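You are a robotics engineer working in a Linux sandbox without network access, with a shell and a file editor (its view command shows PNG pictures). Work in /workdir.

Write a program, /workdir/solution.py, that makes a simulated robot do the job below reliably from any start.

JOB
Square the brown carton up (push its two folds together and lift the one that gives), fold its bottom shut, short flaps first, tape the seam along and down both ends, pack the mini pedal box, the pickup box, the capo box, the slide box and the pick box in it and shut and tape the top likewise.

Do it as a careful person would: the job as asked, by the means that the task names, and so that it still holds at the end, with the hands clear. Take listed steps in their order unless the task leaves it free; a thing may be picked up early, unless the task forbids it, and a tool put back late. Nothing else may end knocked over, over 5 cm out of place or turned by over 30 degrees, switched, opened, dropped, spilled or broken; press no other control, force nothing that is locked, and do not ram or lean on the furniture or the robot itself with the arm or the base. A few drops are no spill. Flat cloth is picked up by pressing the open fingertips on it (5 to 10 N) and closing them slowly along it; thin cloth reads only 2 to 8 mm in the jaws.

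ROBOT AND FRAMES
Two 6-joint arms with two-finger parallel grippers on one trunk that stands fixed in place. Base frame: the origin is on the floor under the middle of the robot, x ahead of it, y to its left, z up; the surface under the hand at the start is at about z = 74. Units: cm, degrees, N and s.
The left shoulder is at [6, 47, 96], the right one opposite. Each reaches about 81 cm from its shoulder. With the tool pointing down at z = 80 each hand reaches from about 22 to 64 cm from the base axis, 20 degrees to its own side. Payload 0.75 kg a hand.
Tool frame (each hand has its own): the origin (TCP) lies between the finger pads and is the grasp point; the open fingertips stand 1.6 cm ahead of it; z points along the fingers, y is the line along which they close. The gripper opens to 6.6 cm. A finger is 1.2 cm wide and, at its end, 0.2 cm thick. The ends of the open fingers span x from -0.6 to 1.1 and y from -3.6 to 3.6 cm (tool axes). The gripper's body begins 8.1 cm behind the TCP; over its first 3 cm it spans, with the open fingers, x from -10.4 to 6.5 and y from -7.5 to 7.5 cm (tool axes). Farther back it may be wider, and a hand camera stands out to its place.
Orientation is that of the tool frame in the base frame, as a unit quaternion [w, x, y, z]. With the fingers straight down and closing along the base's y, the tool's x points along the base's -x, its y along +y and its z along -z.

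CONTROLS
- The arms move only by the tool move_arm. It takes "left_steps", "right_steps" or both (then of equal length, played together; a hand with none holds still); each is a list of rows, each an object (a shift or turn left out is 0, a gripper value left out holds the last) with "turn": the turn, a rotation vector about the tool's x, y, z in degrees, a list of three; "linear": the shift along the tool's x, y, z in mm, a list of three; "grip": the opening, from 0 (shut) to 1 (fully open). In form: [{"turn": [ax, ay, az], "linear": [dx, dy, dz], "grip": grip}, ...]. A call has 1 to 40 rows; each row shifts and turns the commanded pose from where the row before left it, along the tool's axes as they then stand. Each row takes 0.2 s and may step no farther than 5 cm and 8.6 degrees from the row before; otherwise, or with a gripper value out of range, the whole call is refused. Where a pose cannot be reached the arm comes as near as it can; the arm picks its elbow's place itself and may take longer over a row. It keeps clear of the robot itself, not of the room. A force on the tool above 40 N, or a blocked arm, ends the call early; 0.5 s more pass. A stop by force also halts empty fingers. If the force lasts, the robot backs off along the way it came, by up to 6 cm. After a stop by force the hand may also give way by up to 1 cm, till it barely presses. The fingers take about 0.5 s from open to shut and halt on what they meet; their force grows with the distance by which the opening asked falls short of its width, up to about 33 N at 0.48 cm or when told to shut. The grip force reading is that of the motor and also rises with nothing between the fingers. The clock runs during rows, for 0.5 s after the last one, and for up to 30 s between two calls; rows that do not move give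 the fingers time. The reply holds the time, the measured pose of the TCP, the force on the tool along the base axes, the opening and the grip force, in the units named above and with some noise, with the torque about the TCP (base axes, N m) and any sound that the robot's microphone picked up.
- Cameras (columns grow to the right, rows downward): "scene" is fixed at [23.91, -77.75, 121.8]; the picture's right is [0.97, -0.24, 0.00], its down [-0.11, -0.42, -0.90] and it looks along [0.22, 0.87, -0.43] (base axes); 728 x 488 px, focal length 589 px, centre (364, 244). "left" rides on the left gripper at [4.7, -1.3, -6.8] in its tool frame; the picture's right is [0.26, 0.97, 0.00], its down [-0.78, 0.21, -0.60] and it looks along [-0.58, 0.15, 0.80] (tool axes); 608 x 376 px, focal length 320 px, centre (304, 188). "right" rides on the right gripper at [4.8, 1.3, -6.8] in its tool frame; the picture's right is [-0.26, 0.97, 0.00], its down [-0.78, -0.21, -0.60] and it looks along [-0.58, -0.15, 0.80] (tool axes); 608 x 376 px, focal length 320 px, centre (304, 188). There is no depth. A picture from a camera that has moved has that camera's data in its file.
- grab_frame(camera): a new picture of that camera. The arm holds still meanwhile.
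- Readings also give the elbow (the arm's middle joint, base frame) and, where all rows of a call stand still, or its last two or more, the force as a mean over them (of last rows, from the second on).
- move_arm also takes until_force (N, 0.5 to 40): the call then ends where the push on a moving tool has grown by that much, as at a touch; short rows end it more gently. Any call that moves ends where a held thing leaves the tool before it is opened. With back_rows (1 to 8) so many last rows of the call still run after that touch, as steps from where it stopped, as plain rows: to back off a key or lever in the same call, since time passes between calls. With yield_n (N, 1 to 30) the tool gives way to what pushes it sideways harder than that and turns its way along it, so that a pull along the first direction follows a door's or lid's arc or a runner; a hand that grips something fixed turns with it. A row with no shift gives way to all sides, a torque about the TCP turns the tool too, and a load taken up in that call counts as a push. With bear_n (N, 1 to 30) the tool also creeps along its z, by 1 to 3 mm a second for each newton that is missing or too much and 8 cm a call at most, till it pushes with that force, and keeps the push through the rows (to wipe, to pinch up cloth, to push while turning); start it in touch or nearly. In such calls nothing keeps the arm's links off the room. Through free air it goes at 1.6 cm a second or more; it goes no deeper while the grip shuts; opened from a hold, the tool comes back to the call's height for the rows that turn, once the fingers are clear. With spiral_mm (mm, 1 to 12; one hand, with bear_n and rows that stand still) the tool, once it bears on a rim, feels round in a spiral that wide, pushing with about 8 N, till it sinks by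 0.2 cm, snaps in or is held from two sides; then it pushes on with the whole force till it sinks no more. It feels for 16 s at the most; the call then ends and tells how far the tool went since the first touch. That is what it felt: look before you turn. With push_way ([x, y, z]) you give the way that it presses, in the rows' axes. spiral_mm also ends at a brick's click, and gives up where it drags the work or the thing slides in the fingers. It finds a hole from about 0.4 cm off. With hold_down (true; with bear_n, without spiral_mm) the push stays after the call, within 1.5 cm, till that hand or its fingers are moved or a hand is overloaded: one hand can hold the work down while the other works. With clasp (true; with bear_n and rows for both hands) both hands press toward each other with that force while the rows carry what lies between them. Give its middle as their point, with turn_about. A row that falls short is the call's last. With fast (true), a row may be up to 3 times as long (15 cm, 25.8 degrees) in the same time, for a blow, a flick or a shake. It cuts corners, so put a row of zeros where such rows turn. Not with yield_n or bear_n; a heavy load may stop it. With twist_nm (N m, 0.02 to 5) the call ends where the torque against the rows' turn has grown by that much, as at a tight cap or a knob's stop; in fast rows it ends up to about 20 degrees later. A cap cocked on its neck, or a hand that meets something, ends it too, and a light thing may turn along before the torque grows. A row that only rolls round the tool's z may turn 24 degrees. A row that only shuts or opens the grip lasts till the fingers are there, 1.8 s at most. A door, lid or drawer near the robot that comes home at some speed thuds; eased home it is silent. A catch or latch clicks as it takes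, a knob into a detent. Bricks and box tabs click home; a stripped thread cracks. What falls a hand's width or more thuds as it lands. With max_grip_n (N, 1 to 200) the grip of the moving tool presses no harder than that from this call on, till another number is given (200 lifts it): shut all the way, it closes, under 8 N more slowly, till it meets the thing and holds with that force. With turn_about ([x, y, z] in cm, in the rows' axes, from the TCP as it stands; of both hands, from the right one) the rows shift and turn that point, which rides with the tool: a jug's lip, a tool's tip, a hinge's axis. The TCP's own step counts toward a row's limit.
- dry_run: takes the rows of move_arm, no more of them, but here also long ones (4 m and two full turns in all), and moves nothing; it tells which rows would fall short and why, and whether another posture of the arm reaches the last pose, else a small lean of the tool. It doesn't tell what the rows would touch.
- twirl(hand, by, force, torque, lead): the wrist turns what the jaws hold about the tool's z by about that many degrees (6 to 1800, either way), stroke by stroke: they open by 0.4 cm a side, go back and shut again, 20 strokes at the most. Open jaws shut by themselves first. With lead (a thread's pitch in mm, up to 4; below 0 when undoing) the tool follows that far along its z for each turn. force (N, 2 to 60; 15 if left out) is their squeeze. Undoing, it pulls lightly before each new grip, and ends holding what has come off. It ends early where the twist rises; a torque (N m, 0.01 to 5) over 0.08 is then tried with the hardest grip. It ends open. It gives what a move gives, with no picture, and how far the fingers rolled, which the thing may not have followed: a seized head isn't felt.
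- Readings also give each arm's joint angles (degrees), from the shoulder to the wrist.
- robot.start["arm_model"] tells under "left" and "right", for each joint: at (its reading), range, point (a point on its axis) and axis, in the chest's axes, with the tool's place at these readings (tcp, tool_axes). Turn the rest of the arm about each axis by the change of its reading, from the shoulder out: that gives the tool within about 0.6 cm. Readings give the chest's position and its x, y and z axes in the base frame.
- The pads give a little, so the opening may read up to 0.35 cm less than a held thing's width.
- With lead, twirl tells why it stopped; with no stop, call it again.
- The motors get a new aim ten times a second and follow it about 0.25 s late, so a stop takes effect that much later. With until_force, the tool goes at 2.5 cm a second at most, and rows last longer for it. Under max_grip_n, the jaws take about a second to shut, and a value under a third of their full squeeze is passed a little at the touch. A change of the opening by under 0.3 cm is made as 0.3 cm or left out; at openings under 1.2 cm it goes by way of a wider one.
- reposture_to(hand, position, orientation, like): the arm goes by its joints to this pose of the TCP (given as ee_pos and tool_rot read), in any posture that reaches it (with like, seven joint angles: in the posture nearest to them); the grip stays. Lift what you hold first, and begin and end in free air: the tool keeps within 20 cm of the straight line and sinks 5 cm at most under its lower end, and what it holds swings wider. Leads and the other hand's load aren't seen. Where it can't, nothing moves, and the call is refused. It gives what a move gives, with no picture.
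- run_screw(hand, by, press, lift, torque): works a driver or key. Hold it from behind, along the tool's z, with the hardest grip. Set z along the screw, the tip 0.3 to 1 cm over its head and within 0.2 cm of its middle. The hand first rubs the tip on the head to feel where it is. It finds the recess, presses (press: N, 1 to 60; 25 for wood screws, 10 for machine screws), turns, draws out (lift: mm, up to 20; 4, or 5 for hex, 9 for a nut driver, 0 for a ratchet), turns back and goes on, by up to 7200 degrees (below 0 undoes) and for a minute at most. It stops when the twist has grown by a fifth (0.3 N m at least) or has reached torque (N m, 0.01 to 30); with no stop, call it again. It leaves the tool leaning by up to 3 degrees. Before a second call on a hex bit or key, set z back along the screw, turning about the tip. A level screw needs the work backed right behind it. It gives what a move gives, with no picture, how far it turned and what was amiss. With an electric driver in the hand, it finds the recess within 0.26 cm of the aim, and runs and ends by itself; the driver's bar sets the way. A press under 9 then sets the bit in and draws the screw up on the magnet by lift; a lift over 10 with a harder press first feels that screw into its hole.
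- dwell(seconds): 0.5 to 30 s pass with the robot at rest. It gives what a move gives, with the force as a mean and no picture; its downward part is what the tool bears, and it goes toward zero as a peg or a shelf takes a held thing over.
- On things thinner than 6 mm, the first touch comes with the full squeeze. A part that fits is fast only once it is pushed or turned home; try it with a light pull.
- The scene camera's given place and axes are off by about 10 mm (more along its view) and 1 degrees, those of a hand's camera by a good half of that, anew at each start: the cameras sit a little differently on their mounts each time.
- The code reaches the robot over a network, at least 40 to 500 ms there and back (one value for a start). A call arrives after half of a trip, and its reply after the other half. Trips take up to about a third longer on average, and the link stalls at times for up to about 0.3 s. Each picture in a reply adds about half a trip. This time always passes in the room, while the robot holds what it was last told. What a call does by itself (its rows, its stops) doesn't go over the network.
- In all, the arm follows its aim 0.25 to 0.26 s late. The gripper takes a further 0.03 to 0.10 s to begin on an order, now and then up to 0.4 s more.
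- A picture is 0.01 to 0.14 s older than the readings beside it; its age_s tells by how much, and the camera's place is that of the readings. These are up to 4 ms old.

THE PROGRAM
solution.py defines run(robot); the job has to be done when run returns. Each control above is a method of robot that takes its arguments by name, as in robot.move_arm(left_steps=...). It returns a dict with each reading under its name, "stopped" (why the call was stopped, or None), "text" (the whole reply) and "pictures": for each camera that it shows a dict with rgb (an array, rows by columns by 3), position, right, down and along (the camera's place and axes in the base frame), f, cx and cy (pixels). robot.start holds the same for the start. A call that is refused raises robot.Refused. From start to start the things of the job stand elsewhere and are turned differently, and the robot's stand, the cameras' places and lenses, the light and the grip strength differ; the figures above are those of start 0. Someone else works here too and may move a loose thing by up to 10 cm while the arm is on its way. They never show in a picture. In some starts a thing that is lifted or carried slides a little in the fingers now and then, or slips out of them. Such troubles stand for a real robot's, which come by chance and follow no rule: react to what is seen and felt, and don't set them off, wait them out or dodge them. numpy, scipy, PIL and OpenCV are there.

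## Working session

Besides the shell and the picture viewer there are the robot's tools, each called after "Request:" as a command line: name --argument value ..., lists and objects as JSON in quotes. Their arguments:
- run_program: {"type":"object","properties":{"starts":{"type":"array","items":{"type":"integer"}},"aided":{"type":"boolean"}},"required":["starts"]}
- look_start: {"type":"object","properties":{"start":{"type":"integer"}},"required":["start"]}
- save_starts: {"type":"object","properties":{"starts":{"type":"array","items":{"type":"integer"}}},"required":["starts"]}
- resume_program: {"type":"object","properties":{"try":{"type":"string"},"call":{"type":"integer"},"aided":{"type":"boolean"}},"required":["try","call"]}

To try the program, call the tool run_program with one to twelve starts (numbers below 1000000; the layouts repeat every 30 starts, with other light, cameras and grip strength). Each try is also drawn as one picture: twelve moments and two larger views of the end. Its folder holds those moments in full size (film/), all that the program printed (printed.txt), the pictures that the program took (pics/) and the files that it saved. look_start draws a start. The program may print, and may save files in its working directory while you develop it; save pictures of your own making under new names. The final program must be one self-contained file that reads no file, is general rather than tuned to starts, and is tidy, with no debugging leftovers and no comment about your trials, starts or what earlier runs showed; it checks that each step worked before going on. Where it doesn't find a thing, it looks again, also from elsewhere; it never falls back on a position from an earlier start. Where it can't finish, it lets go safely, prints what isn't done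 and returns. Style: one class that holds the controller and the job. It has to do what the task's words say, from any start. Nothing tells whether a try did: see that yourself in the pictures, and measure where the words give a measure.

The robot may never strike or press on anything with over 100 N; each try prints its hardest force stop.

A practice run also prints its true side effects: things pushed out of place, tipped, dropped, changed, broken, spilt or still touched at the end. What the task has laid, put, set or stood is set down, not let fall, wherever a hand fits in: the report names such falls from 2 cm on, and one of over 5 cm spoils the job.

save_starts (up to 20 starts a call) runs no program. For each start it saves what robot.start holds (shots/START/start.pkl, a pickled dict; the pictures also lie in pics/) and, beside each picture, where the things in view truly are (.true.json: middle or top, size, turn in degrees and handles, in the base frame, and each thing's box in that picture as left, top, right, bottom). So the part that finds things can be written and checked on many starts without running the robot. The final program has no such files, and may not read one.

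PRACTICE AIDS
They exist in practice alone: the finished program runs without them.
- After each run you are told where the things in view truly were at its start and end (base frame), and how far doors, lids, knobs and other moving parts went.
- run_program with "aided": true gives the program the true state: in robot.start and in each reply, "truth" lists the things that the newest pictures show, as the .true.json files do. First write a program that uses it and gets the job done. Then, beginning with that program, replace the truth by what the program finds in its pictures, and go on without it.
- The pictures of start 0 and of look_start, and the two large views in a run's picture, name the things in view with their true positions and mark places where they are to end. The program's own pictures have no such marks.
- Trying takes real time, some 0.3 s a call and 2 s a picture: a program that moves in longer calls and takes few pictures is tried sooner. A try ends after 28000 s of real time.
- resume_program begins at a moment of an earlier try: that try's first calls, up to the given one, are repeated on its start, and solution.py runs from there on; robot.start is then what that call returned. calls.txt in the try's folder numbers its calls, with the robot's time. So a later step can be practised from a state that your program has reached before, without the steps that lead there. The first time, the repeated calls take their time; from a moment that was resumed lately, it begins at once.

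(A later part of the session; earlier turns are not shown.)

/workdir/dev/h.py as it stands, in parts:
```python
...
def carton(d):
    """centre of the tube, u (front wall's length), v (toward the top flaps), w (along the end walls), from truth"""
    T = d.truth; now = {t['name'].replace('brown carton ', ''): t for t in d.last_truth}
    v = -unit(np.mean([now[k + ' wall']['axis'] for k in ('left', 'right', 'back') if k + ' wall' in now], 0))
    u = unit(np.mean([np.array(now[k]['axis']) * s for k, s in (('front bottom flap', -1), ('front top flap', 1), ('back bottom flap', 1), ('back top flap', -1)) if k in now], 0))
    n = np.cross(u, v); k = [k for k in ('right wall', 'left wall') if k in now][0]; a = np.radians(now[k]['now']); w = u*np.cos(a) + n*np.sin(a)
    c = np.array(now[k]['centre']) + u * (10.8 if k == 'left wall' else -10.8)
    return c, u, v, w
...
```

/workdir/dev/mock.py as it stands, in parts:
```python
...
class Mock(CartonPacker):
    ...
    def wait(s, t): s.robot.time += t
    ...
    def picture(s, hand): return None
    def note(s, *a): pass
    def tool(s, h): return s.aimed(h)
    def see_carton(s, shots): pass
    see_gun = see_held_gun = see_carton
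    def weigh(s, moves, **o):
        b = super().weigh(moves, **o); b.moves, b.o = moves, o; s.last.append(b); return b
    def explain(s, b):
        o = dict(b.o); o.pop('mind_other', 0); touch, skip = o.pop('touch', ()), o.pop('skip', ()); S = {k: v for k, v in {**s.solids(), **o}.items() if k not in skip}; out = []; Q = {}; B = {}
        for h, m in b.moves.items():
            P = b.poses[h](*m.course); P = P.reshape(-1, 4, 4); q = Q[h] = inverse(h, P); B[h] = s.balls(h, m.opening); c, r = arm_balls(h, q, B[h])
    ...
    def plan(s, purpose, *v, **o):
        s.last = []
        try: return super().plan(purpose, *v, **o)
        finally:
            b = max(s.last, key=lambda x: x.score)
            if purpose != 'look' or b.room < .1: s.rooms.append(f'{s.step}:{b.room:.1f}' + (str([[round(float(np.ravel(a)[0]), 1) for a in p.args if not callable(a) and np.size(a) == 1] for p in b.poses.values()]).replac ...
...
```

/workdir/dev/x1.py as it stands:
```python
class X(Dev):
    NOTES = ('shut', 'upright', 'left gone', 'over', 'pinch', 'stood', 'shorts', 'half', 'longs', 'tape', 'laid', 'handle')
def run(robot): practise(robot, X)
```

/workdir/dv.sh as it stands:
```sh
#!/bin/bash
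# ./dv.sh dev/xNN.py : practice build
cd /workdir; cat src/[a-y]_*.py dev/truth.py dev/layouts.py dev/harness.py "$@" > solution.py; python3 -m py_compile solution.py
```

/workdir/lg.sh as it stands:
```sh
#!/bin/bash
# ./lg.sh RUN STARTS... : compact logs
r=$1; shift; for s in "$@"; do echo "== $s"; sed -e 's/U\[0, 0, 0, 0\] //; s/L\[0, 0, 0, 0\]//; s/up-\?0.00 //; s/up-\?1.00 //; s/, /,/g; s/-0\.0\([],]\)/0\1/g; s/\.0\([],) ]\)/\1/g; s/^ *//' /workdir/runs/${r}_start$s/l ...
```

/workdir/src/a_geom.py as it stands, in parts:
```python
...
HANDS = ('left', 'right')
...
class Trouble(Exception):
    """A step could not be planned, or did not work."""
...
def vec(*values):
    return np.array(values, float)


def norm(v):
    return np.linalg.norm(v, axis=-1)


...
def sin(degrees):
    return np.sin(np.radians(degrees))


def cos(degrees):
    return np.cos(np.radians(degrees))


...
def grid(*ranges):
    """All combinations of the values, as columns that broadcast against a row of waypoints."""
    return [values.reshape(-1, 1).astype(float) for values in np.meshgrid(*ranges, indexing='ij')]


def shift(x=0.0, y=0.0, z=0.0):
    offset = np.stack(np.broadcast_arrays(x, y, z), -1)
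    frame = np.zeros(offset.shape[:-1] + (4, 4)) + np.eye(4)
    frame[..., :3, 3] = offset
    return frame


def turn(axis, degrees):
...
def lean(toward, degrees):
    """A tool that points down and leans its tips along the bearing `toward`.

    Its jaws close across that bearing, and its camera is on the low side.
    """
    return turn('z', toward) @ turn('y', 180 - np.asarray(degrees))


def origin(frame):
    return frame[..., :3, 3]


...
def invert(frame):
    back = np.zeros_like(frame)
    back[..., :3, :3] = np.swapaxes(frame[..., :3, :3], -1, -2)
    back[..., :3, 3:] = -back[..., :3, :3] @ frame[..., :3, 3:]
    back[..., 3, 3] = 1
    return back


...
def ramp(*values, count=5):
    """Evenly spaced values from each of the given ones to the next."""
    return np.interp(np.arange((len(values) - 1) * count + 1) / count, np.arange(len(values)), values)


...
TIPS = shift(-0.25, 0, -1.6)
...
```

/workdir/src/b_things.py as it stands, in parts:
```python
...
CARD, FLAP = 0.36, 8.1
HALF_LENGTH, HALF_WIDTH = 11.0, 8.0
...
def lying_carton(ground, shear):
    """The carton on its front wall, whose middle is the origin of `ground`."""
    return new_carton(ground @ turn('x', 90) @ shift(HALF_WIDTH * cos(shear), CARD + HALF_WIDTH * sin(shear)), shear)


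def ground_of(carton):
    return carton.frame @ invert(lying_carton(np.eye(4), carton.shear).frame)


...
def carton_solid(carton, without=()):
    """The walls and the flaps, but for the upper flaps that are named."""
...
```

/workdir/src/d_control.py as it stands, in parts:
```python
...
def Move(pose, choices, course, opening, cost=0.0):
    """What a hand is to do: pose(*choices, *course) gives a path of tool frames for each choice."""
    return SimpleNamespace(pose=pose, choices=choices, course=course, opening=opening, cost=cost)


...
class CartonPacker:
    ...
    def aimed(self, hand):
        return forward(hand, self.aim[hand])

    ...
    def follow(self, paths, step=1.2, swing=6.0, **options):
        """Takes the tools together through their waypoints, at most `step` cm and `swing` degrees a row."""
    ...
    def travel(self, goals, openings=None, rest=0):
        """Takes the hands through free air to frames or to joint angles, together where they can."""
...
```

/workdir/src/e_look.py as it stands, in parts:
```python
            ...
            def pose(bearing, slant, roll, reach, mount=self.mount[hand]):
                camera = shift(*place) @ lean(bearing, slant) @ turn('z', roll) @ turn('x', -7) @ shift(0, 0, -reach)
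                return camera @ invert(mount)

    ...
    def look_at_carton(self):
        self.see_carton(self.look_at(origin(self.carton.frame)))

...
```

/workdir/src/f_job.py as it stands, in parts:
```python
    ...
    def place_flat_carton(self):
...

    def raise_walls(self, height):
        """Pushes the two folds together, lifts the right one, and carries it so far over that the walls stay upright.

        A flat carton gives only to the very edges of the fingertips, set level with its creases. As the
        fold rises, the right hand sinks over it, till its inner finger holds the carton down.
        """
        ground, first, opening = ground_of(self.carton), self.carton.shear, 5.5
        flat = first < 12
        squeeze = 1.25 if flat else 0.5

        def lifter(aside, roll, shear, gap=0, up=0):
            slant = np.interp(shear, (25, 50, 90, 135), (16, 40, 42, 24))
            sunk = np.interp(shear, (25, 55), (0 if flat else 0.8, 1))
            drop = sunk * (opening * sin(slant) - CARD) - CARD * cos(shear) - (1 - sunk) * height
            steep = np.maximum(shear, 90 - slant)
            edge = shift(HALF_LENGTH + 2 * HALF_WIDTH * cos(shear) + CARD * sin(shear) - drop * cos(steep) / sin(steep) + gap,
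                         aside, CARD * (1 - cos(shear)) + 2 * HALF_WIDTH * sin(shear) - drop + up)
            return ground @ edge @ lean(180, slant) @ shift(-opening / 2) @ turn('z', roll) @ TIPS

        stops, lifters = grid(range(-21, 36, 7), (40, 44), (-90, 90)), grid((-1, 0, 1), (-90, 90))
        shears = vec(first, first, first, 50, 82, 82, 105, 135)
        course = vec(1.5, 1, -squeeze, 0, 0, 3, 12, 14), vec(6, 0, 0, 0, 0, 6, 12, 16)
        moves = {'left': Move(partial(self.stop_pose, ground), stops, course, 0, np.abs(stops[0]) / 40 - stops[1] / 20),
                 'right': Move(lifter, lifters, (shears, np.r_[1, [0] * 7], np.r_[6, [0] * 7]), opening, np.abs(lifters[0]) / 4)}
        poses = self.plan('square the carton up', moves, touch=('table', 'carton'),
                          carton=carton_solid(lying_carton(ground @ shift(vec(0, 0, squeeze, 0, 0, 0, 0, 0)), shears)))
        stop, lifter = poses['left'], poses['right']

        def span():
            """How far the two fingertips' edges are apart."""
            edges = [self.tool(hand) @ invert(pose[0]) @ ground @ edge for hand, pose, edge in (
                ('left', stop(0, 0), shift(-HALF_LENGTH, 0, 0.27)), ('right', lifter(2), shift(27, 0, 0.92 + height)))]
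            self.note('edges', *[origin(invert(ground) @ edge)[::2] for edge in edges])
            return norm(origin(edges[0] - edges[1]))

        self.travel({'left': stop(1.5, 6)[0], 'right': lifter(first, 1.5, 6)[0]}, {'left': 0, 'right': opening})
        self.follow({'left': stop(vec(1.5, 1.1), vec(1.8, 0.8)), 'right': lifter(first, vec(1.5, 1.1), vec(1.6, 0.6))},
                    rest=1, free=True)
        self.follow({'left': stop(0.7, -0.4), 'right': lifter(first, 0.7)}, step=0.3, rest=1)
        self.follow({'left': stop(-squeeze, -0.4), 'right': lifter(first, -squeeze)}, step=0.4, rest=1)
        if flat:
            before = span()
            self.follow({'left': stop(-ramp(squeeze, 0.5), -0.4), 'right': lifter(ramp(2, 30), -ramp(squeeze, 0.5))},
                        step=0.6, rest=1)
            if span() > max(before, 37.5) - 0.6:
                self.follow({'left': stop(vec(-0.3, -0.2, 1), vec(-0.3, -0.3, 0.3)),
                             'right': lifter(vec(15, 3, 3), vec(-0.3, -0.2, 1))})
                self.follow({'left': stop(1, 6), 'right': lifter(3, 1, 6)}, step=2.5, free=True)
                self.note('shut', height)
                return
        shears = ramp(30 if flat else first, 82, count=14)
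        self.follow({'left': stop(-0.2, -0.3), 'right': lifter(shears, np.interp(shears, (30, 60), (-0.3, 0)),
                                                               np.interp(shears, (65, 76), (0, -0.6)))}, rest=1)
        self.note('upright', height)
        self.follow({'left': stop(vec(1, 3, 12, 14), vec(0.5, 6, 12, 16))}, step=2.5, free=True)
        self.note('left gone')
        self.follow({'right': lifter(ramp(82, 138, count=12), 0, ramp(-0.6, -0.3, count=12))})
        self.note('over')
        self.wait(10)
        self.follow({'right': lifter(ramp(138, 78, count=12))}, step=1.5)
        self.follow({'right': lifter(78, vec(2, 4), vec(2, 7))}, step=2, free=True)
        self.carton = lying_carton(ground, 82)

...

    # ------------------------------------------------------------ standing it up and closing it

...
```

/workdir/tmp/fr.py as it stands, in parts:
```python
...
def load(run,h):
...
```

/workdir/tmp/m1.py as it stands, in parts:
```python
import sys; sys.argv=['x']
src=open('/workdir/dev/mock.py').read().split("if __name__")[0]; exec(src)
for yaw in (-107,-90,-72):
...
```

Request:
run_program --starts '[3,12,18,26,0]' --aided true

```text
start 3: the program ran to its end; ended at 216 s after 89 calls; force stops 1, the hardest at 40 N; side effects: order carton is still touched; order carton right is still touched; order carton back is still touched; order carton left is still touched; picture: runs/050_start3/film.png
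truly, at the start (base frame, cm): brown carton middle [46.4, -13.6, 74.2], turned -95.0 degrees; mini pedal box middle [57.1, 21.0, 76.6], turned -179.0 degrees; brown carton inside top [42.0, -13.2, 82.3], turned -95.0 degrees; pickup box middle [43.1, 20.8, 76.0], turned -179.0 degrees; capo box middle [59.9, 30.2, 75.6], turned 179.0 degrees; slide box middle [49.1, 30.1, 76.0], turned 179.0 degrees; pick box middle [39.3, 29.9, 75.4], turned -178.0 degrees; brown carton left bottom flap middle [38.0, -9.8, 74.8], turned to 0.0 degrees (shut 90.0, open 0.0); brown carton front bottom flap middle [37.3, -12.7, 74.2], turned to 0.0 degrees (shut 90.0, open 0.0); brown carton left wall middle [46.7, -10.6, 74.8], turned to 2.0 degrees (shut 90.0, open 0.0); blue order tray middle [49.8, 25.5, 74.6], turned 91.0 degrees; brown carton back bottom flap middle [35.9, -28.7, 75.1], turned to 0.0 degrees (shut 90.0, open 0.0); brown carton right bottom flap middle [36.0, -31.7, 74.5], turned to -0.0 degrees (shut 90.0, open 0.0); brown carton back wall middle [45.0, -29.5, 75.1], turned to 178.0 degrees (shut 90.0, open 0.0); brown carton left top flap middle [55.4, -11.3, 74.8], turned to 0.0 degrees (shut 90.0, open 0.0); brown carton front top flap middle [55.5, -14.4, 74.2], turned to 0.0 degrees (shut 90.0, open 0.0)
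truly, at the end (base frame, cm): brown carton middle [40.6, -8.5, 74.4], turned -93.0 degrees; mini pedal box middle [57.1, 21.0, 76.6], turned -179.0 degrees; brown carton inside top [36.2, -8.2, 82.6], turned -93.0 degrees; pickup box middle [43.1, 20.8, 76.0], turned -179.0 degrees; capo box middle [59.9, 30.2, 75.6], turned 179.0 degrees; slide box middle [49.1, 30.1, 76.0], turned 179.0 degrees; pick box middle [39.3, 29.9, 75.4], turned -178.0 degrees; brown carton left wall middle [40.8, -3.3, 79.9], turned to 41.1 degrees (shut 90.0, open 0.0); brown carton right wall middle [39.8, -25.6, 80.0], turned to 41.0 degrees (shut 90.0, open 0.0); brown carton back wall middle [40.1, -20.4, 85.5], turned to 139.0 degrees (shut 90.0, open 0.0); brown carton left top flap middle [49.6, -3.7, 79.9], turned to 0.0 degrees (shut 90.0, open 0.0); brown carton right top flap middle [48.6, -25.9, 80.0], turned to 0.2 degrees (shut 90.0, open 0.0); brown carton left bottom flap middle [32.1, -2.9, 79.9], turned to 0.0 degrees (shut 90.0, open 0.0); brown carton back top flap middle [49.2, -20.8, 85.4], turned to 0.1 degrees (shut 90.0, open 0.0); brown carton right bottom flap middle [31.1, -25.1, 80.0], turned to 0.1 degrees (shut 90.0, open 0.0); brown carton back bottom flap middle [31.0, -20.0, 85.5], turned to 0.1 degrees (shut 90.0, open 0.0)
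truly, parts that move: brown carton left bottom flap turns from 90 (shut) to 0 (open) degrees: 0 at the start, 0 to 0 on the way, 0 at the end; brown carton front bottom flap turns from 90 (shut) to 0 (open) degrees: 0 at the start, 0 to 0.1 on the way, 0.1 at the end; brown carton left wall turns from 90 (shut) to 0 (open) degrees: 2 at the start, 2 to 41.7 on the way, 41.1 at the end; brown carton back bottom flap turns from 90 (shut) to 0 (open) degrees: 0 at the start, 0 to 0.1 on the way, 0.1 at the end; brown carton right bottom flap turns from 90 (shut) to 0 (open) degrees: -0 at the start, -0 to 0.1 on the way, 0.1 at the end; brown carton back wall turns from 90 (shut) to 0 (open) degrees: 178 at the start, 138.3 to 178 on the way, 139 at the end; brown carton left top flap turns from 90 (shut) to 0 (open) degrees: 0 at the start, 0 to 0 on the way, 0 at the end; brown carton front top flap turns from 90 (shut) to 0 (open) degrees: 0 at the start, 0 to 0.2 on the way, 0.2 at the end
   pts 420 top err 0.00 ground (46.4,-13.6,74.0,-95) gun (45.7,-46.8,76.9,-8) rel (33.2,2.2,2.9,87)
  STOP 89 stopped in row 9 (right hand): the force on the tool passed its limit at 40 N (the readings are from after the stop); the commanded pose is now the me
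TROUBLE in square stopped in row 9 (right hand): the force on the tool passed its limit at 40 N (the readings are from after the stop); the commanded pose is now the measured one 1033
room:26@58 place:34@72 square:44@99 end 216

start 12: the program ran to its end; ended at 114 s after 55 calls; force stops 1, the hardest at 46 N; side effects: order carton is still touched; order carton right is still touched; order carton back is still touched; order carton left is still touched; picture: runs/050_start12/film.png
truly, at the start (base frame, cm): brown carton middle [42.4, -23.2, 74.2], turned -91.0 degrees; mini pedal box middle [54.3, 17.9, 76.6], turned -114.0 degrees; brown carton inside top [37.9, -23.1, 82.3], turned -91.0 degrees; pickup box middle [48.6, 5.1, 76.0], turned -114.0 degrees; capo box middle [47.2, 24.4, 75.6], turned -116.0 degrees; slide box middle [42.8, 14.6, 76.0], turned -116.0 degrees; pick box middle [38.7, 5.6, 75.4], turned -113.0 degrees; blue order tray middle [47.2, 13.2, 74.6], turned 156.0 degrees; brown carton left bottom flap middle [33.7, -20.0, 74.8], turned to 0.0 degrees (shut 90.0, open 0.0); brown carton front bottom flap middle [33.3, -23.0, 74.2], turned to 0.0 degrees (shut 90.0, open 0.0); brown carton left wall middle [42.5, -20.2, 74.8], turned to 2.0 degrees (shut 90.0, open 0.0); brown carton back bottom flap middle [33.0, -39.0, 75.1], turned to 0.0 degrees (shut 90.0, open 0.0); brown carton back wall middle [42.1, -39.2, 75.1], turned to 178.0 degrees (shut 90.0, open 0.0); brown carton left top flap middle [51.2, -20.3, 74.8], turned to 0.0 degrees (shut 90.0, open 0.0); brown carton front top flap middle [51.5, -23.3, 74.2], turned to 0.0 degrees (shut 90.0, open 0.0); brown carton right bottom flap middle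 [33.3, -42.0, 74.5], turned to -0.0 degrees (shut 90.0, open 0.0)
truly, at the end (base frame, cm): brown carton middle [36.5, -21.9, 74.3], turned -91.0 degrees; mini pedal box middle [54.3, 17.9, 76.6], turned -114.0 degrees; brown carton inside top [32.0, -21.8, 82.4], turned -91.0 degrees; pickup box middle [48.6, 5.1, 76.0], turned -114.0 degrees; capo box middle [47.2, 24.4, 75.6], turned -116.0 degrees; slide box middle [42.8, 14.6, 76.0], turned -116.0 degrees; pick box middle [38.7, 5.6, 75.4], turned -113.0 degrees; brown carton left wall middle [36.6, -17.1, 79.5], turned to 38.1 degrees (shut 90.0, open 0.0); brown carton right wall middle [36.0, -39.3, 79.3], turned to 38.1 degrees (shut 90.0, open 0.0); brown carton back wall middle [36.1, -34.5, 84.6], turned to 141.9 degrees (shut 90.0, open 0.0); brown carton left top flap middle [45.3, -17.3, 79.5], turned to 0.1 degrees (shut 90.0, open 0.0); brown carton left bottom flap middle [27.8, -16.9, 79.5], turned to 0.1 degrees (shut 90.0, open 0.0); brown carton right top flap middle [44.7, -39.5, 79.3], turned to 0.0 degrees (shut 90.0, open 0.0); brown carton back top flap middle [45.2, -34.7, 84.6], turned to 0.2 degrees (shut 90.0, open 0.0); brown carton right bottom flap middle [27.3, -39.1, 79.3], turned to -0.1 degrees (shut 90.0, open 0.0); brown carton back bottom flap middle [27.0, -34.2, 84.5], turned to 0.2 degrees (shut 90.0, open 0.0)
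truly, parts that move: brown carton left bottom flap turns from 90 (shut) to 0 (open) degrees: 0 at the start, 0 to 0.1 on the way, 0.1 at the end; brown carton front bottom flap turns from 90 (shut) to 0 (open) degrees: 0 at the start, 0 to 0.1 on the way, 0.1 at the end; brown carton left wall turns from 90 (shut) to 0 (open) degrees: 2 at the start, 2 to 38.2 on the way, 38.1 at the end; brown carton back bottom flap turns from 90 (shut) to 0 (open) degrees: 0 at the start, 0 to 0.2 on the way, 0.2 at the end; brown carton back wall turns from 90 (shut) to 0 (open) degrees: 178 at the start, 141.8 to 178 on the way, 141.9 at the end; brown carton left top flap turns from 90 (shut) to 0 (open) degrees: 0 at the start, 0 to 0.1 on the way, 0.1 at the end; brown carton front top flap turns from 90 (shut) to 0 (open) degrees: 0 at the start, 0 to 0.1 on the way, 0.1 at the end; brown carton right bottom flap turns from 90 (shut) to 0 (open) degrees: -0 at the start, -0.1 to -0 on the way, -0.1 at the end
   pts 533 top err 0.02 ground (42.4,-23.2,74.0,-91) gun (41.5,-63.0,76.9,0) rel (39.8,-0.2,2.9,91)
  STOP 55 stopped in row 8 (right hand): the force on the tool passed its limit at 46 N (the readings are from after the stop); the commanded pose is now the me
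TROUBLE in square stopped in row 8 (right hand): the force on the tool passed its limit at 46 N (the readings are from after the stop); the commanded pose is now the measured one 1033
room:26@52 place:27@54 square:37@77 end 114

start 18: the program ran to its end; ended at 126 s after 64 calls; force stops 1, the hardest at 40 N; side effects: order carton is still touched; order carton right is still touched; order carton back is still touched; picture: runs/050_start18/film.png
truly, at the start (base frame, cm): mini pedal box middle [41.1, -1.5, 76.6], turned 124.0 degrees; brown carton inside top [27.5, -29.3, 82.3], turned -107.0 degrees; pickup box middle [33.3, 10.1, 76.0], turned 124.0 degrees; capo box middle [50.4, 1.1, 75.6], turned 122.0 degrees; slide box middle [44.4, 10.1, 76.0], turned 122.0 degrees; pick box middle [38.9, 18.3, 75.4], turned 125.0 degrees; brown carton left wall middle [32.6, -27.7, 74.8], turned to 2.0 degrees (shut 90.0, open 0.0); brown carton left top flap middle [41.0, -30.2, 74.8], turned to 0.0 degrees (shut 90.0, open 0.0); brown carton left bottom flap middle [24.2, -25.2, 74.8], turned to 0.0 degrees (shut 90.0, open 0.0); brown carton front top flap middle [40.5, -33.2, 74.2], turned to 0.0 degrees (shut 90.0, open 0.0); brown carton front bottom flap middle [23.0, -28.0, 74.2], turned to 0.0 degrees (shut 90.0, open 0.0); brown carton back wall middle [27.1, -45.9, 75.1], turned to 178.0 degrees (shut 90.0, open 0.0); brown carton back top flap middle [35.8, -48.5, 75.1], turned to 0.0 degrees (shut 90.0, open 0.0); brown carton back bottom flap middle [18.3, -43.3, 75.1], turned to 0.0 degrees (shut 90.0, open 0.0); brown carton right wall middle [26.2, -48.8, 74.5], turned to 2.0 degrees (shut 90.0, open 0.0); brown carton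 right top flap middle [34.6, -51.3, 74.5], turned to -0.0 degrees (shut 90.0, open 0.0)
truly, at the end (base frame, cm): brown carton middle [36.4, -28.1, 74.3], turned -95.0 degrees; mini pedal box middle [41.1, -1.5, 76.6], turned 124.0 degrees; brown carton inside top [31.9, -27.6, 82.4], turned -95.0 degrees; pickup box middle [33.3, 10.1, 76.0], turned 124.0 degrees; capo box middle [50.4, 1.1, 75.6], turned 122.0 degrees; slide box middle [44.4, 10.1, 76.0], turned 122.0 degrees; pick box middle [38.9, 18.3, 75.4], turned 125.0 degrees; brown carton left wall middle [36.8, -23.4, 79.4], turned to 36.8 degrees (shut 90.0, open 0.0); brown carton right wall middle [34.8, -45.5, 79.2], turned to 36.8 degrees (shut 90.0, open 0.0); brown carton back wall middle [35.2, -40.8, 84.3], turned to 143.2 degrees (shut 90.0, open 0.0); brown carton left bottom flap middle [28.1, -22.6, 79.4], turned to 0.0 degrees (shut 90.0, open 0.0); brown carton right bottom flap middle [26.1, -44.7, 79.2], turned to 0.0 degrees (shut 90.0, open 0.0); brown carton left top flap middle [45.5, -24.1, 79.4], turned to 0.0 degrees (shut 90.0, open 0.0); brown carton back bottom flap middle [26.1, -40.0, 84.3], turned to 0.0 degrees (shut 90.0, open 0.0); brown carton right top flap middle [43.5, -46.3, 79.2], turned to -0.0 degrees (shut 90.0, open 0.0); brown carton back top flap middle [44.3, -41.6, 84.3], turned to 0.0 degrees (shut 90.0, open 0.0)
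truly, parts that move: brown carton left wall turns from 90 (shut) to 0 (open) degrees: 2 at the start, 2 to 37.8 on the way, 36.8 at the end; brown carton left top flap turns from 90 (shut) to 0 (open) degrees: 0 at the start, 0 to 0 on the way, 0 at the end; brown carton left bottom flap turns from 90 (shut) to 0 (open) degrees: 0 at the start, 0 to 0 on the way, 0 at the end; brown carton front top flap turns from 90 (shut) to 0 (open) degrees: 0 at the start, 0 to 0 on the way, 0 at the end; brown carton front bottom flap turns from 90 (shut) to 0 (open) degrees: 0 at the start, 0 to 0.1 on the way, 0.1 at the end; brown carton back wall turns from 90 (shut) to 0 (open) degrees: 178 at the start, 142.2 to 178 on the way, 143.2 at the end; brown carton back top flap turns from 90 (shut) to 0 (open) degrees: 0 at the start, 0 to 0 on the way, 0 at the end; brown carton back bottom flap turns from 90 (shut) to 0 (open) degrees: 0 at the start, 0 to 0 on the way, 0 at the end
   pts 363 top err 0.00 ground (31.7,-30.6,74.0,-107) gun (37.5,-67.2,76.9,0) rel (33.4,16.1,2.9,107)
  STOP 64 stopped in row 8 (right hand): the force on the tool passed its limit at 40 N (the readings are from after the stop); the commanded pose is now the me
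TROUBLE in square stopped in row 8 (right hand): the force on the tool passed its limit at 40 N (the readings are from after the stop); the commanded pose is now the measured one 1033
room:28@55 place:36@66 square:46@89 end 126

start 26: the program ran to its end; ended at 100 s after 50 calls; force stops 1, the hardest at 44 N; side effects: order carton is still touched; order carton right is still touched; order carton back is still touched; picture: runs/050_start26/film.png
truly, at the start (base frame, cm): mini pedal box middle [48.7, 33.0, 76.6], turned -19.0 degrees; brown carton inside top [31.8, -11.7, 82.3], turned -71.0 degrees; pickup box middle [62.0, 28.4, 76.0], turned -19.0 degrees; capo box middle [42.9, 25.2, 75.6], turned -21.0 degrees; slide box middle [53.1, 21.7, 76.0], turned -21.0 degrees; pick box middle [62.3, 18.5, 75.4], turned -18.0 degrees; brown carton left wall middle [35.0, -7.4, 74.8], turned to 2.0 degrees (shut 90.0, open 0.0); brown carton back wall middle [41.1, -25.4, 75.1], turned to 178.0 degrees (shut 90.0, open 0.0); brown carton front top flap middle [44.7, -7.4, 74.2], turned to 0.0 degrees (shut 90.0, open 0.0); brown carton left top flap middle [43.3, -4.6, 74.8], turned to 0.0 degrees (shut 90.0, open 0.0); brown carton back top flap middle [49.7, -22.5, 75.1], turned to 0.0 degrees (shut 90.0, open 0.0); brown carton front bottom flap middle [27.3, -13.2, 74.2], turned to 0.0 degrees (shut 90.0, open 0.0); brown carton left bottom flap middle [26.7, -10.2, 74.8], turned to 0.0 degrees (shut 90.0, open 0.0); brown carton right wall middle [42.1, -28.3, 74.5], turned to 2.0 degrees (shut 90.0, open 0.0); brown carton back bottom flap middle [32.4, -28.3, 75.1], turned to 0.0 degrees (shut 90.0, open 0.0); brown carton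 right top flap middle [50.3, -25.5, 74.5], turned to -0.0 degrees (shut 90.0, open 0.0)
truly, at the end (base frame, cm): brown carton middle [40.2, -10.4, 74.2], turned -83.0 degrees; mini pedal box middle [48.7, 33.0, 76.6], turned -19.0 degrees; brown carton inside top [35.7, -10.9, 82.4], turned -83.0 degrees; pickup box middle [62.0, 28.4, 76.0], turned -19.0 degrees; capo box middle [42.9, 25.2, 75.6], turned -21.0 degrees; slide box middle [53.1, 21.7, 76.0], turned -21.0 degrees; pick box middle [62.3, 18.5, 75.4], turned -18.0 degrees; brown carton left wall middle [39.6, -5.5, 79.6], turned to 39.3 degrees (shut 90.0, open 0.0); brown carton right wall middle [42.2, -27.6, 79.4], turned to 39.3 degrees (shut 90.0, open 0.0); brown carton back wall middle [41.6, -22.7, 84.8], turned to 140.7 degrees (shut 90.0, open 0.0); brown carton left top flap middle [48.3, -4.5, 79.6], turned to 0.0 degrees (shut 90.0, open 0.0); brown carton left bottom flap middle [30.9, -6.5, 79.6], turned to 0.0 degrees (shut 90.0, open 0.0); brown carton right top flap middle [50.9, -26.6, 79.4], turned to 0.0 degrees (shut 90.0, open 0.0); brown carton right bottom flap middle [33.5, -28.6, 79.4], turned to 0.0 degrees (shut 90.0, open 0.0); brown carton back top flap middle [50.7, -21.6, 84.8], turned to -0.5 degrees (shut 90.0, open 0.0); brown carton back bottom flap middle [32.5, -23.7, 84.8], turned to 0.0 degrees (shut 90.0, open 0.0)
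truly, parts that move: brown carton left wall turns from 90 (shut) to 0 (open) degrees: 2 at the start, 2 to 39.3 on the way, 39.3 at the end; brown carton back wall turns from 90 (shut) to 0 (open) degrees: 178 at the start, 140.7 to 178 on the way, 140.7 at the end; brown carton front top flap turns from 90 (shut) to 0 (open) degrees: 0 at the start, 0 to 0 on the way, 0 at the end; brown carton left top flap turns from 90 (shut) to 0 (open) degrees: 0 at the start, 0 to 0 on the way, 0 at the end; brown carton back top flap turns from 90 (shut) to 0 (open) degrees: 0 at the start, -0.5 to 0 on the way, -0.5 at the end; brown carton front bottom flap turns from 90 (shut) to 0 (open) degrees: 0 at the start, 0 to 0.1 on the way, 0.1 at the end; brown carton left bottom flap turns from 90 (shut) to 0 (open) degrees: 0 at the start, 0 to 0 on the way, 0 at the end; brown carton right wall turns from 90 (shut) to 0 (open) degrees: 2 at the start, 2 to 39.3 on the way, 39.3 at the end
   pts 448 top err -0.00 ground (36.0,-10.3,74.0,-71) gun (42.3,-42.8,76.9,3) rel (32.8,-4.4,2.9,74)
  STOP 50 stopped in row 8 (right hand): the force on the tool passed its limit at 44 N (the readings are from after the stop); the commanded pose is now the me
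TROUBLE in square stopped in row 8 (right hand): the force on the tool passed its limit at 44 N (the readings are from after the stop); the commanded pose is now the measured one 1033
room:26@50 place:34@64 square:44@85 end 100

start 0: the program ran to its end; ended at 300 s after 143 calls; force stops 0; side effects: none; picture: runs/050_start0/film.png
truly, at the start (base frame, cm): brown carton middle [43.8, -6.6, 74.2], turned -98.0 degrees; mini pedal box middle [48.1, 26.8, 76.6], turned -7.0 degrees; brown carton inside top [39.4, -6.0, 82.3], turned -98.0 degrees; pickup box middle [62.0, 25.0, 76.0], turned -7.0 degrees; capo box middle [44.0, 18.0, 75.6], turned -9.0 degrees; slide box middle [54.7, 16.7, 76.0], turned -9.0 degrees; pick box middle [64.4, 15.5, 75.4], turned -6.0 degrees; brown carton front bottom flap middle [34.8, -5.3, 74.2], turned to 0.0 degrees (shut 90.0, open 0.0); brown carton left bottom flap middle [35.6, -2.4, 74.8], turned to 0.0 degrees (shut 90.0, open 0.0); brown carton back bottom flap middle [32.5, -21.2, 75.1], turned to 0.0 degrees (shut 90.0, open 0.0); brown carton left wall middle [44.2, -3.7, 74.8], turned to 2.0 degrees (shut 90.0, open 0.0); brown carton back wall middle [41.5, -22.5, 75.1], turned to 178.0 degrees (shut 90.0, open 0.0); brown carton right bottom flap middle [32.4, -24.2, 74.5], turned to -0.0 degrees (shut 90.0, open 0.0); brown carton right wall middle [41.1, -25.5, 74.5], turned to 2.0 degrees (shut 90.0, open 0.0); brown carton left top flap middle [52.9, -4.9, 74.8], turned to 0.0 degrees (shut 90.0, open 0.0); brown carton front top flap middle [52.9, -8.0, 74.2], turned to 0.0 degrees (shut 90.0, open 0.0)
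truly, at the end (base frame, cm): brown carton middle [38.3, -13.8, 74.2], turned -98.0 degrees; mini pedal box middle [48.1, 26.8, 76.6], turned -7.0 degrees; brown carton inside top [33.9, -13.2, 82.3], turned -98.0 degrees; pickup box middle [62.0, 25.0, 76.0], turned -7.0 degrees; capo box middle [44.0, 18.0, 75.6], turned -9.0 degrees; slide box middle [54.7, 16.7, 76.0], turned -9.0 degrees; pick box middle [64.4, 15.5, 75.4], turned -6.0 degrees; brown carton back bottom flap middle [27.0, -28.4, 75.1], turned to 0.4 degrees (shut 90.0, open 0.0); brown carton back wall middle [36.1, -29.7, 75.1], turned to 178.0 degrees (shut 90.0, open 0.0); brown carton left bottom flap middle [30.0, -9.7, 74.8], turned to 0.2 degrees (shut 90.0, open 0.0); brown carton left wall middle [38.7, -10.9, 74.8], turned to 2.0 degrees (shut 90.0, open 0.0); brown carton front bottom flap middle [29.2, -12.6, 74.2], turned to 0.1 degrees (shut 90.0, open 0.0); brown carton back top flap middle [45.1, -30.9, 75.1], turned to 0.5 degrees (shut 90.0, open 0.0); brown carton left top flap middle [47.4, -12.1, 74.8], turned to 0.2 degrees (shut 90.0, open 0.0); brown carton front top flap middle [47.3, -15.1, 74.2], turned to 0.1 degrees (shut 90.0, open 0.0); red tape gun middle [43.3, -50.6, 76.9], turned -13.0 degrees
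truly, parts that move: brown carton front bottom flap turns from 90 (shut) to 0 (open) degrees: 0 at the start, 0 to 0.1 on the way, 0.1 at the end; brown carton left bottom flap turns from 90 (shut) to 0 (open) degrees: 0 at the start, 0 to 0.2 on the way, 0.2 at the end; brown carton back bottom flap turns from 90 (shut) to 0 (open) degrees: 0 at the start, 0 to 0.4 on the way, 0.4 at the end; brown carton left wall turns from 90 (shut) to 0 (open) degrees: 2 at the start, 2 to 2.1 on the way, 2 at the end; brown carton back wall turns from 90 (shut) to 0 (open) degrees: 178 at the start, 177.9 to 178 on the way, 178 at the end; brown carton right bottom flap turns from 90 (shut) to 0 (open) degrees: -0 at the start, -0 to 0.1 on the way, 0.1 at the end; brown carton right wall turns from 90 (shut) to 0 (open) degrees: 2 at the start, 2 to 2 on the way, 2 at the end; brown carton left top flap turns from 90 (shut) to 0 (open) degrees: 0 at the start, 0 to 0.2 on the way, 0.2 at the end
   pts 510 top err 0.00 ground (43.8,-6.7,74.0,-98) gun (43.3,-41.7,76.9,-13) rel (34.8,4.5,2.9,85)
TROUBLE in square the carton does not stay square 1053
room:26@51 place:34@64 square:44@89 end 299
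```

```bash
cd /workdir && ./lg.sh 050 3 12 18 26 0; ls runs/050_start26/film runs/050_start26/pics | tail -30
```

```text
== 3
30 handle 2.2 e [0,0,0.2] [-0.1,-0.2,-0.1] F [2,-6,2] [6,-1,11] (45.7,-21.3,74.6,-95) sh2 
carton (39.4,-18.2,74.6,-96) sh2 
48 edges [-10.76,0.17] [26.78,0.92]
49 edges [-11.35,0.16] [25.39,8.11]
52 shut 0.1 e [0,-0.1,-0.1] [0.1,0,0] F [10,-9,-7] [-2,0,-7] (39.5,-17.4,74.6,-96) sh2 
carton (39.5,-17.4,74.6,-96) sh2 
carton (39,-18.4,74.6,-94) sh2 
69 edges [-10.02,0.15] [25.74,1.26]
70 edges [-10.23,0.17] [24.48,8.39]
72 upright 0.25 e [0,-0.3,0.2] [0.1,-0.1,0.2] F [8,-10,-7] [-8,-6,3] (39,-18.7,74.6,-94) sh2 
74 left gone e [-0.1,-0.1,-0.3] [0.2,-0.1,0.2] F [1,-2,-7] [-6,-3,2] (39,-18.7,74.6,-94) sh2 
76 over e [-0.1,0,-0.2] [0,0,0.2] F [3,-2,-6] [-8,-7,2] (39,-18.7,74.6,-94) sh2 
carton (39,-18.7,74.6,-94) sh2 
87 edges [-10.73,0.15] [26.87,0.86]
88 edges [-10.97,0.16] [24.95,8.08]
== 12
carton (35.7,-32.1,74.6,-90) sh2 
41 edges [-10.36,0.12] [27.05,1.03]
42 edges [-10.95,0.11] [25.63,8.37]
45 shut 0.1 e [-0.2,0,-0.4] [0,0,-0.1] F [7,-12,-7] [-2,1,-9] (35.4,-31,74.6,-91) sh2 
carton (35.4,-31,74.6,-91) sh2 
53 edges [-10.41,0.12] [26.97,1.24]
54 edges [-10.81,0.11] [25.11,8.39]
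== 18
32 handle 2.18 e [-0.1,0.3,0.2] [0,0.1,-0.1] F [3,-6,1] [0,0,5] (29.4,-38.2,74.6,-107) sh2 
carton (34.4,-35.6,74.6,-94) sh2 
50 edges [-10.45,0.23] [27.07,1.22]
51 edges [-10.94,0.24] [25.71,8.5]
54 shut 0.1 e [0,0,-0.1] [0,-0.1,-0.1] F [8,-14,-6] [-2,2,-8] (34.6,-36.2,74.6,-94) sh2 
carton (34.6,-36.2,74.6,-94) sh2 
62 edges [-10.37,0.23] [27.11,1.55]
63 edges [-10.78,0.3] [25.15,8.61]
== 26
30 handle 2.17 e [-0.1,0,-0.1] [0,-0.2,-0.3] F [3,-5,0] [0,0,7] (38.5,-17.9,74.6,-71) sh2 
carton (40.1,-18.9,74.7,-84) sh2 
48 edges [-10.49,0.23] [27.24,0.93]
49 edges [-10.74,0.26] [25.06,8.24]
== 0
30 handle 2.17 e [-0.1,0.1,0.1] [0,-0.2,-0.3] F [4,-6,1] [-1,0,6] (42.7,-14.6,74.7,-98) sh2 
carton (37.5,-20,74.6,-98) sh2 
48 edges [-10.69,0.23] [26.64,0.89]
49 edges [-11.26,0.24] [25.31,8.03]
52 shut 0.1 e [0,0.1,-0.2] [-0.1,-0.1,-0.1] F [8,-9,-7] [0,1,-8] (37.8,-19.8,74.6,-98) sh2 
carton (37.8,-19.8,74.6,-98) sh2 
60 edges [-10.08,0.22] [25.79,1.17]
61 edges [-10.35,0.25] [24.56,8.28]
63 upright 0.25 e [0.1,-0.2,0.3] [0,-0.1,0.2] F [8,-10,-7] [-9,-4,2] (37.7,-20.6,74.6,-98) sh2 
65 left gone e [0,0.1,-0.3] [0.1,0,0.1] F [-1,0,-7] [-7,-4,2] (37.7,-20.6,74.6,-98) sh2 
67 over e [0.1,0.1,0] [0,-0.1,0.2] F [0,-1,-6] [-8,-8,2] (37.7,-20.6,74.6,-98) sh2 
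carton (37.7,-20.5,74.6,-98) sh2 
carton (37.1,-20.4,74.6,-96) sh2 
87 edges [-10.69,0.21] [26.68,0.77]
88 edges [-11.18,0.24] [25.42,7.93]
91 shut -0.1 e [0,0.1,-0.2] [0.1,-0.1,-0.1] F [9,-9,-7] [-1,1,-9] (37.3,-20.2,74.6,-97) sh2 
carton (37.3,-20.2,74.6,-97) sh2 
99 edges [-9.93,0.23] [25.59,1.33]
100 edges [-10.24,0.26] [24.38,8.33]
102 upright 0.4 e [0,-0.3,0.3] [0.1,0.2,0] F [9,-10,-6] [-5,-2,3] (37.2,-21.1,74.6,-97) sh2 
104 left gone e [0,0,-0.4] [0.2,0.3,0.1] F [2,-2,-6] [-2,-1,4] (37.2,-21.1,74.6,-97) sh2 
106 over e [0,0.1,-0.2] [0,0.1,0.1] F [1,-2,-6] [-8,-8,2] (37.2,-21.1,74.6,-97) sh2 
carton (37.2,-21.1,74.6,-97) sh2 
117 edges [-10.75,0.21] [26.59,0.89]
118 edges [-11.29,0.25] [25.25,7.98]
121 shut 0.1 e [0.1,0.1,-0.2] [0.2,-0.2,-0.1] F [8,-10,-6] [-1,-1,-7] (37.3,-20.9,74.6,-98) sh2 
carton (37.3,-20.9,74.6,-98) sh2 
129 edges [-9.99,0.23] [25.67,1.22]
130 edges [-10.28,0.24] [24.45,8.36]
132 upright 0.25 e [0,-0.2,0.3] [-0.1,0,0.2] F [8,-11,-7] [-9,-4,2] (37.2,-21.8,74.6,-98) sh2 
134 left gone e [-0.1,0.1,-0.3] [0,0,0.2] F [3,-1,-6] [-7,-2,2] (37.2,-21.8,74.6,-98) sh2 
136 over e [-0.1,0.2,-0.1] [-0.2,-0.1,0.2] F [3,-3,-6] [-8,-7,2] (37.2,-21.8,74.6,-98) sh2 
carton (37.2,-21.8,74.6,-98) sh2 
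014_left.json
014_left.png
015_right.json
015_right.png
017_left.json
017_left.png
018_right.json
018_right.png
021_left.json
021_left.png
022_right.json
022_right.png
025_left.json
025_left.png
026_right.json
026_right.png
028_left.json
028_left.png
029_right.json
029_right.png
030_scene.json
030_scene.png
036_scene.json
036_scene.png
050_left.json
050_left.png
052_right.json
052_right.png
053_scene.json
053_scene.png
```

```bash
cd /workdir && cat dev/x3.py && python3 - <<'EOF'
import pickle, numpy as np
for s,calls in ((0,(46,47,48,49,86,87,88)),(3,(47,48,49,86,87,88,89)),(12,(40,41,42,52,53,54,55)),(18,(49,50,51,61,62,63)),(26,(47,48,49,50))):
    st,M,E=pickle.load(open(f'runs/050_start{s}/moves.pkl','rb'))
    for n,name,k,o in M:
        if n in calls: print(s,n,o['time_s'],o['left_wrist_force'],o['right_wrist_force'],o['left_ee_pos'],o['right_ee_pos'],o['right_grip_width'], o['right_finger_force'])
EOF
```

```text
class X(Dev):
    NOTES = 'all'
    def trials(s):
        for h in (0, -.2, .2, -.4):
            s.see_carton([]); s.note('TRIAL', h)
            try: s.square_up(h, 1.25, False)
            except Trouble as e: s.note('trouble', str(e)); s.follow({hand: shift(0, 0, 6) @ s.tool(hand) for hand in HANDS}, free=True)
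        s.see_carton([])
    def square(s):
        for h in (0, -.2, .2):
            if s.square_up(h): return
            s.see_carton([])
        raise Trouble('no pop')
    def steps(s):
        L = super().steps(); return L[:3] + [('trials', s.trials), ('square', s.square)] + L[4:]
def run(robot): practise(robot, X)
0 46 96.5 [-7.2, 8.3, 4.7] [1.5, -0.6, 6.8] [41.26, 0.91, 76.35] [35.85, -38.05, 77.98] 5.47 0.1
0 47 98.4 [-7.6, 9.4, 7.6] [-7.9, -2.0, 4.8] [41.26, 0.53, 75.35] [35.78, -37.69, 77.32] 5.47 0.0
0 48 100.3 [-10.1, 22.8, 13.4] [-9.6, -15.6, 9.5] [41.95, -0.54, 75.4] [36.12, -36.56, 77.25] 5.66 6.7
0 49 104.3 [10.1, -1.9, -3.0] [6.9, -6.5, -4.8] [41.98, 0.05, 75.39] [36.13, -35.46, 84.49] 5.61 4.9
0 86 185.2 [-9.2, 10.3, 8.5] [-7.6, -1.6, 6.2] [40.41, 0.17, 75.35] [35.72, -38.04, 77.17] 5.47 0.1
0 87 187.0 [-9.8, 23.3, 14.9] [-10.9, -16.9, 8.3] [41.17, -0.86, 75.39] [36.06, -37.0, 77.13] 5.67 6.5
0 88 191.1 [8.8, -0.5, -1.0] [7.6, -8.7, -3.6] [41.27, -0.36, 75.41] [36.2, -35.98, 84.39] 5.63 5.4
3 47 109.3 [-9.5, 9.0, 8.8] [-6.1, -3.3, 5.6] [42.4, 3.38, 75.46] [38.3, -35.21, 77.44] 5.46 0.1
3 48 111.5 [-11.8, 20.7, 11.3] [-6.7, -14.5, 8.0] [43.25, 2.42, 75.41] [38.63, -34.23, 77.27] 5.67 6.6
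3 49 115.8 [10.2, -0.2, -3.2] [9.0, -8.0, -3.2] [43.17, 3.01, 75.41] [38.71, -33.01, 84.62] 5.64 5.0
3 86 206.5 [-9.8, 10.2, 9.0] [-7.0, -1.9, 5.6] [40.94, 2.94, 75.48] [38.76, -35.66, 77.25] 5.46 0.0
3 87 208.6 [-11.4, 25.1, 14.2] [-9.7, -16.2, 8.0] [41.78, 2.02, 75.4] [39.13, -34.81, 77.22] 5.67 6.7
3 88 213.0 [9.4, -3.1, -4.9] [9.7, -0.7, -3.9] [41.55, 2.26, 75.42] [39.02, -33.05, 84.61] 5.55 2.0
3 89 215.6 [0.4, 3.1, 1.3] [0.0, -0.4, 3.6] [42.64, 3.59, 75.46] [40.36, -30.39, 88.28] 5.49 0.6
12 40 86.3 [-7.7, 14.4, 6.3] [3.6, -2.6, 5.6] [34.65, -11.62, 74.71] [36.1, -49.83, 77.01] 5.5 0.0
12 41 88.2 [-11.8, 29.6, 13.3] [9.9, -19.5, -6.2] [35.59, -12.87, 74.71] [36.48, -49.19, 77.05] 5.73 7.7
12 42 92.3 [9.8, -6.7, -3.5] [-1.9, -9.6, -4.0] [35.56, -12.28, 74.71] [36.34, -47.98, 84.49] 5.66 6.3
12 52 106.0 [-7.4, 12.8, 8.1] [2.4, -2.0, 5.3] [34.49, -10.37, 74.69] [35.7, -48.7, 77.21] 5.5 0.0
12 53 107.9 [-11.7, 29.3, 14.4] [9.6, -19.5, -6.5] [35.31, -11.64, 74.7] [35.96, -47.97, 77.26] 5.73 7.7
12 54 112.0 [9.3, -9.6, -3.6] [0.4, -5.8, -7.3] [35.21, -11.24, 74.69] [35.92, -46.36, 84.53] 5.6 2.9
12 55 114.3 [-7.3, 13.4, 4.4] [-2.8, -2.3, 1.8] [35.87, -10.36, 74.73] [36.1, -44.31, 87.02] 5.54 1.1
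18 49 98.8 [-7.2, 15.1, 7.8] [-1.1, 0.2, 5.2] [34.39, -15.43, 75.32] [31.89, -52.75, 76.86] 5.47 0.1
18 50 100.7 [-10.3, 33.1, 13.6] [7.3, -20.8, -6.4] [35.41, -16.59, 75.32] [32.65, -52.28, 77.21] 5.74 8.1
18 51 104.7 [10.1, -8.4, -2.3] [-1.3, -10.7, -4.6] [35.51, -16.1, 75.31] [32.51, -51.46, 84.47] 5.67 5.6
18 61 118.1 [-8.1, 14.2, 7.5] [2.9, -1.8, 4.1] [34.51, -16.07, 75.3] [32.33, -53.59, 77.22] 5.47 0.0
18 62 120.0 [-11.1, 35.3, 12.5] [6.8, -20.8, -5.4] [35.62, -17.24, 75.31] [32.96, -52.95, 77.53] 5.73 7.6
18 63 124.0 [11.4, -13.8, -5.7] [0.0, -4.9, -6.0] [35.49, -16.83, 75.3] [32.61, -51.55, 84.6] 5.55 2.9
26 47 91.9 [-8.4, 11.4, 11.7] [-5.7, -1.4, 4.2] [39.39, 2.27, 75.67] [42.17, -36.56, 77.46] 5.47 0.1
26 48 93.8 [-9.8, 26.2, 16.4] [-8.7, -17.5, 4.3] [40.47, 1.16, 75.67] [42.8, -36.04, 77.45] 5.71 8.2
26 49 97.8 [7.3, -1.6, -3.5] [-0.2, -4.9, -6.6] [40.16, 1.39, 75.68] [42.53, -33.95, 85.06] 5.55 2.3
26 50 100.1 [-2.1, 4.4, 2.8] [1.5, -2.0, 0.8] [40.31, 2.11, 75.68] [43.55, -32.53, 88.19] 5.49 1.2
```

```bash
cd /workdir && python3 - <<'EOF'
s=open('src/f_job.py').read()
a=s.index("    def raise_walls(self"); b=s.index("    # ------------------------------------------------------------ standing it up")
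new='''    def raise_walls(self, height):
        """Pushes the two folds together, lifts the right one, and carries it so far over that the walls stay upright.

        A flat carton gives only to the very edges of the fingertips, set level with its creases. Once
        the walls are up, the right hand sinks over the fold till its inner finger holds the carton down.
        """
        ground, first, opening = ground_of(self.carton), self.carton.shear, 5.5
        flat = first < 12

        def lifter(aside, roll, shear, gap=0, up=0, sink=0):
            side = 2 * HALF_WIDTH - sink
            edge = shift(HALF_LENGTH + side * cos(shear) + CARD * sin(shear) + gap, aside, CARD + side * sin(shear) + up)
            return ground @ edge @ lean(180, 16) @ shift(-opening / 2) @ turn('z', roll) @ TIPS

        def cradle(shear, press):
            return lifter(shear, 0, 0, (opening * sin(16) - CARD + press) / sin(shear))

        stops, lifters = grid(range(-21, 36, 7), (40, 44), (-90, 90)), grid((-1, 0, 1), (-90, 90))
        shears = vec(first, first, 50, 82, 82, 105, 135)
        course = vec(1.5, 1, -0.6, 0, 3, 12, 14), vec(6, 0, 0, 0, 6, 12, 16)
        moves = {'left': Move(partial(self.stop_pose, ground), stops, course, 0, np.abs(stops[0]) / 40 - stops[1] / 20),
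                 'right': Move(lifter, lifters, (shears, np.r_[1, [0] * 6], np.r_[6, [0] * 6]), opening, np.abs(lifters[0]) / 4)}
        poses = self.plan('square the carton up', moves, touch=('table', 'carton'), carton=carton_solid(lying_carton(ground, shears)))
        stop, lifter = poses['left'], poses['right']

        def squeeze():
            """The push on the right hand's outer finger."""
            edges = [self.tool(hand) @ invert(pose[0]) @ ground @ edge for hand, pose, edge in (
                ('left', stop(0, 0), shift(-HALF_LENGTH, 0, 0.27)), ('right', lifter(2), shift(27, 0, 0.92)))]
            self.note('edges', *[origin(invert(ground) @ edge)[::2] for edge in edges], self.reading['right_finger_force'],
                      *[norm(vec(*self.reading[hand + '_wrist_force'])) for hand in HANDS])
            return 2 * self.reading['right_finger_force']

        height = height if flat else -0.6
        self.travel({'left': stop(1.5, 6)[0], 'right': lifter(first, 1.5, 6)[0]}, {'left': 0, 'right': opening})
        self.follow({'left': stop(vec(1.5, 1.1), vec(1.8, 0.8)), 'right': lifter(first, vec(1.5, 1.1), height + vec(1.6, 0.6))},
                    rest=1, free=True)
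        self.follow({'left': stop(0.7, -0.4), 'right': lifter(first, 0.7, height)}, step=0.3, rest=1)
        squeeze()
        self.follow({'left': stop(-0.5, -0.4), 'right': lifter(first, -0.5, height)}, step=0.4, rest=1)
        gap = -0.5
        if flat:
            while squeeze() < 21 and gap > -3.6:
                gap -= np.clip((24 - squeeze()) / 16, 0.3, 1)
                self.follow({'right': lifter(first, gap, height)}, step=0.3, rest=1)
            opened = squeeze() > 15
            if opened:
                self.follow({'right': lifter(ramp(first, 12), gap, height)}, step=0.5, rest=2)
                squeeze()
                self.follow({'right': lifter(ramp(12, 30), ramp(gap, -0.7), height)}, step=0.6, rest=1)
                opened = squeeze() < 7.5
            if not opened:
                self.follow({'right': lifter(vec(first + 1, first + 1), vec(-0.3, 1), height)})
                self.follow({'left': stop(vec(1, 1), vec(0.3, 6)), 'right': lifter(first, vec(1, 1), vec(1, 6))}, step=2.5, free=True)
                self.note('shut', height)
                return
        shears = ramp(30 if flat else first, 80, count=14)
        self.follow({'left': stop(-0.2, -0.3), 'right': lifter(shears, 0, 0, 0.7)})
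        self.follow({'right': cradle(82, 0.6)}, step=0.4, rest=1)
        self.note('upright', height)
        self.follow({'left': stop(vec(1, 3, 12, 14), vec(0.5, 6, 12, 16))}, step=2.5, free=True)
        self.note('left gone')
        self.follow({'right': cradle(ramp(82, 138, count=12), ramp(0.6, 0.3, count=12))})
        self.note('over')
        self.wait(10)
        self.follow({'right': cradle(ramp(138, 78, count=12), -0.2)}, step=1.5)
        self.follow({'right': lifter(78, vec(1.5, 3), vec(0, 7))}, step=2, free=True)
        self.carton = lying_carton(ground, 82)

    def square_up(self):
        for height in (0, -0.15, 0.15, -0.3, 0.3, 0):
            if self.carton.shear < 12:
                self.place_flat_carton()
            self.raise_walls(height)
            self.look_at_carton()
            if self.carton.shear > 72:
                return
        raise Trouble('the carton does not stay square')

'''
s=s[:a]+new+s[b:]
open('src/f_job.py','w').write(s)
s=open('dev/mock.py').read()
s=s.replace("    def note(s, *a): pass\n","    def note(s, *a): pass\n    def raise_walls(s, h):\n        class R(dict):\n            n = 0\n            def __getitem__(r, k):\n                if k != 'right_finger_force': return (0, 0, 0)\n                return 12 if s.aimed('right')[2, 3] < 80 else 2\n        s.reading = R(); super().raise_walls(h)\n")
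open('dev/mock.py','w').write(s)
EOF
OMP_NUM_THREADS=1 python3 dev/mock.py u=stand 0 18 28 2>&1 | cut -c1-260; ./dv.sh dev/x1.py
```

```text
0 ok 107s cpu4 room:2.0 room:2.0 place:2.0 place:2.0 place:2.0 (36.4,-21.0,74.6,-94) square:2.0 square:2.0 stand:1.7 (40.0,-14.0,87.1,-40)
18 ok 98s cpu4 room:1.4 place:1.4 place:2.0 place:1.4 (34.4,-36.0,74.6,-94) square:1.4 square:0.9 stand:1.7 (36.0,-22.0,87.1,-40)
28 ok 102s cpu3 room:1.9 room:2.0 place:1.9 place:2.0 place:1.9 (43.0,-27.0,74.6,-90) square:1.9 square:1.5 stand:2.0 (37.0,-15.0,87.1,-40)
```

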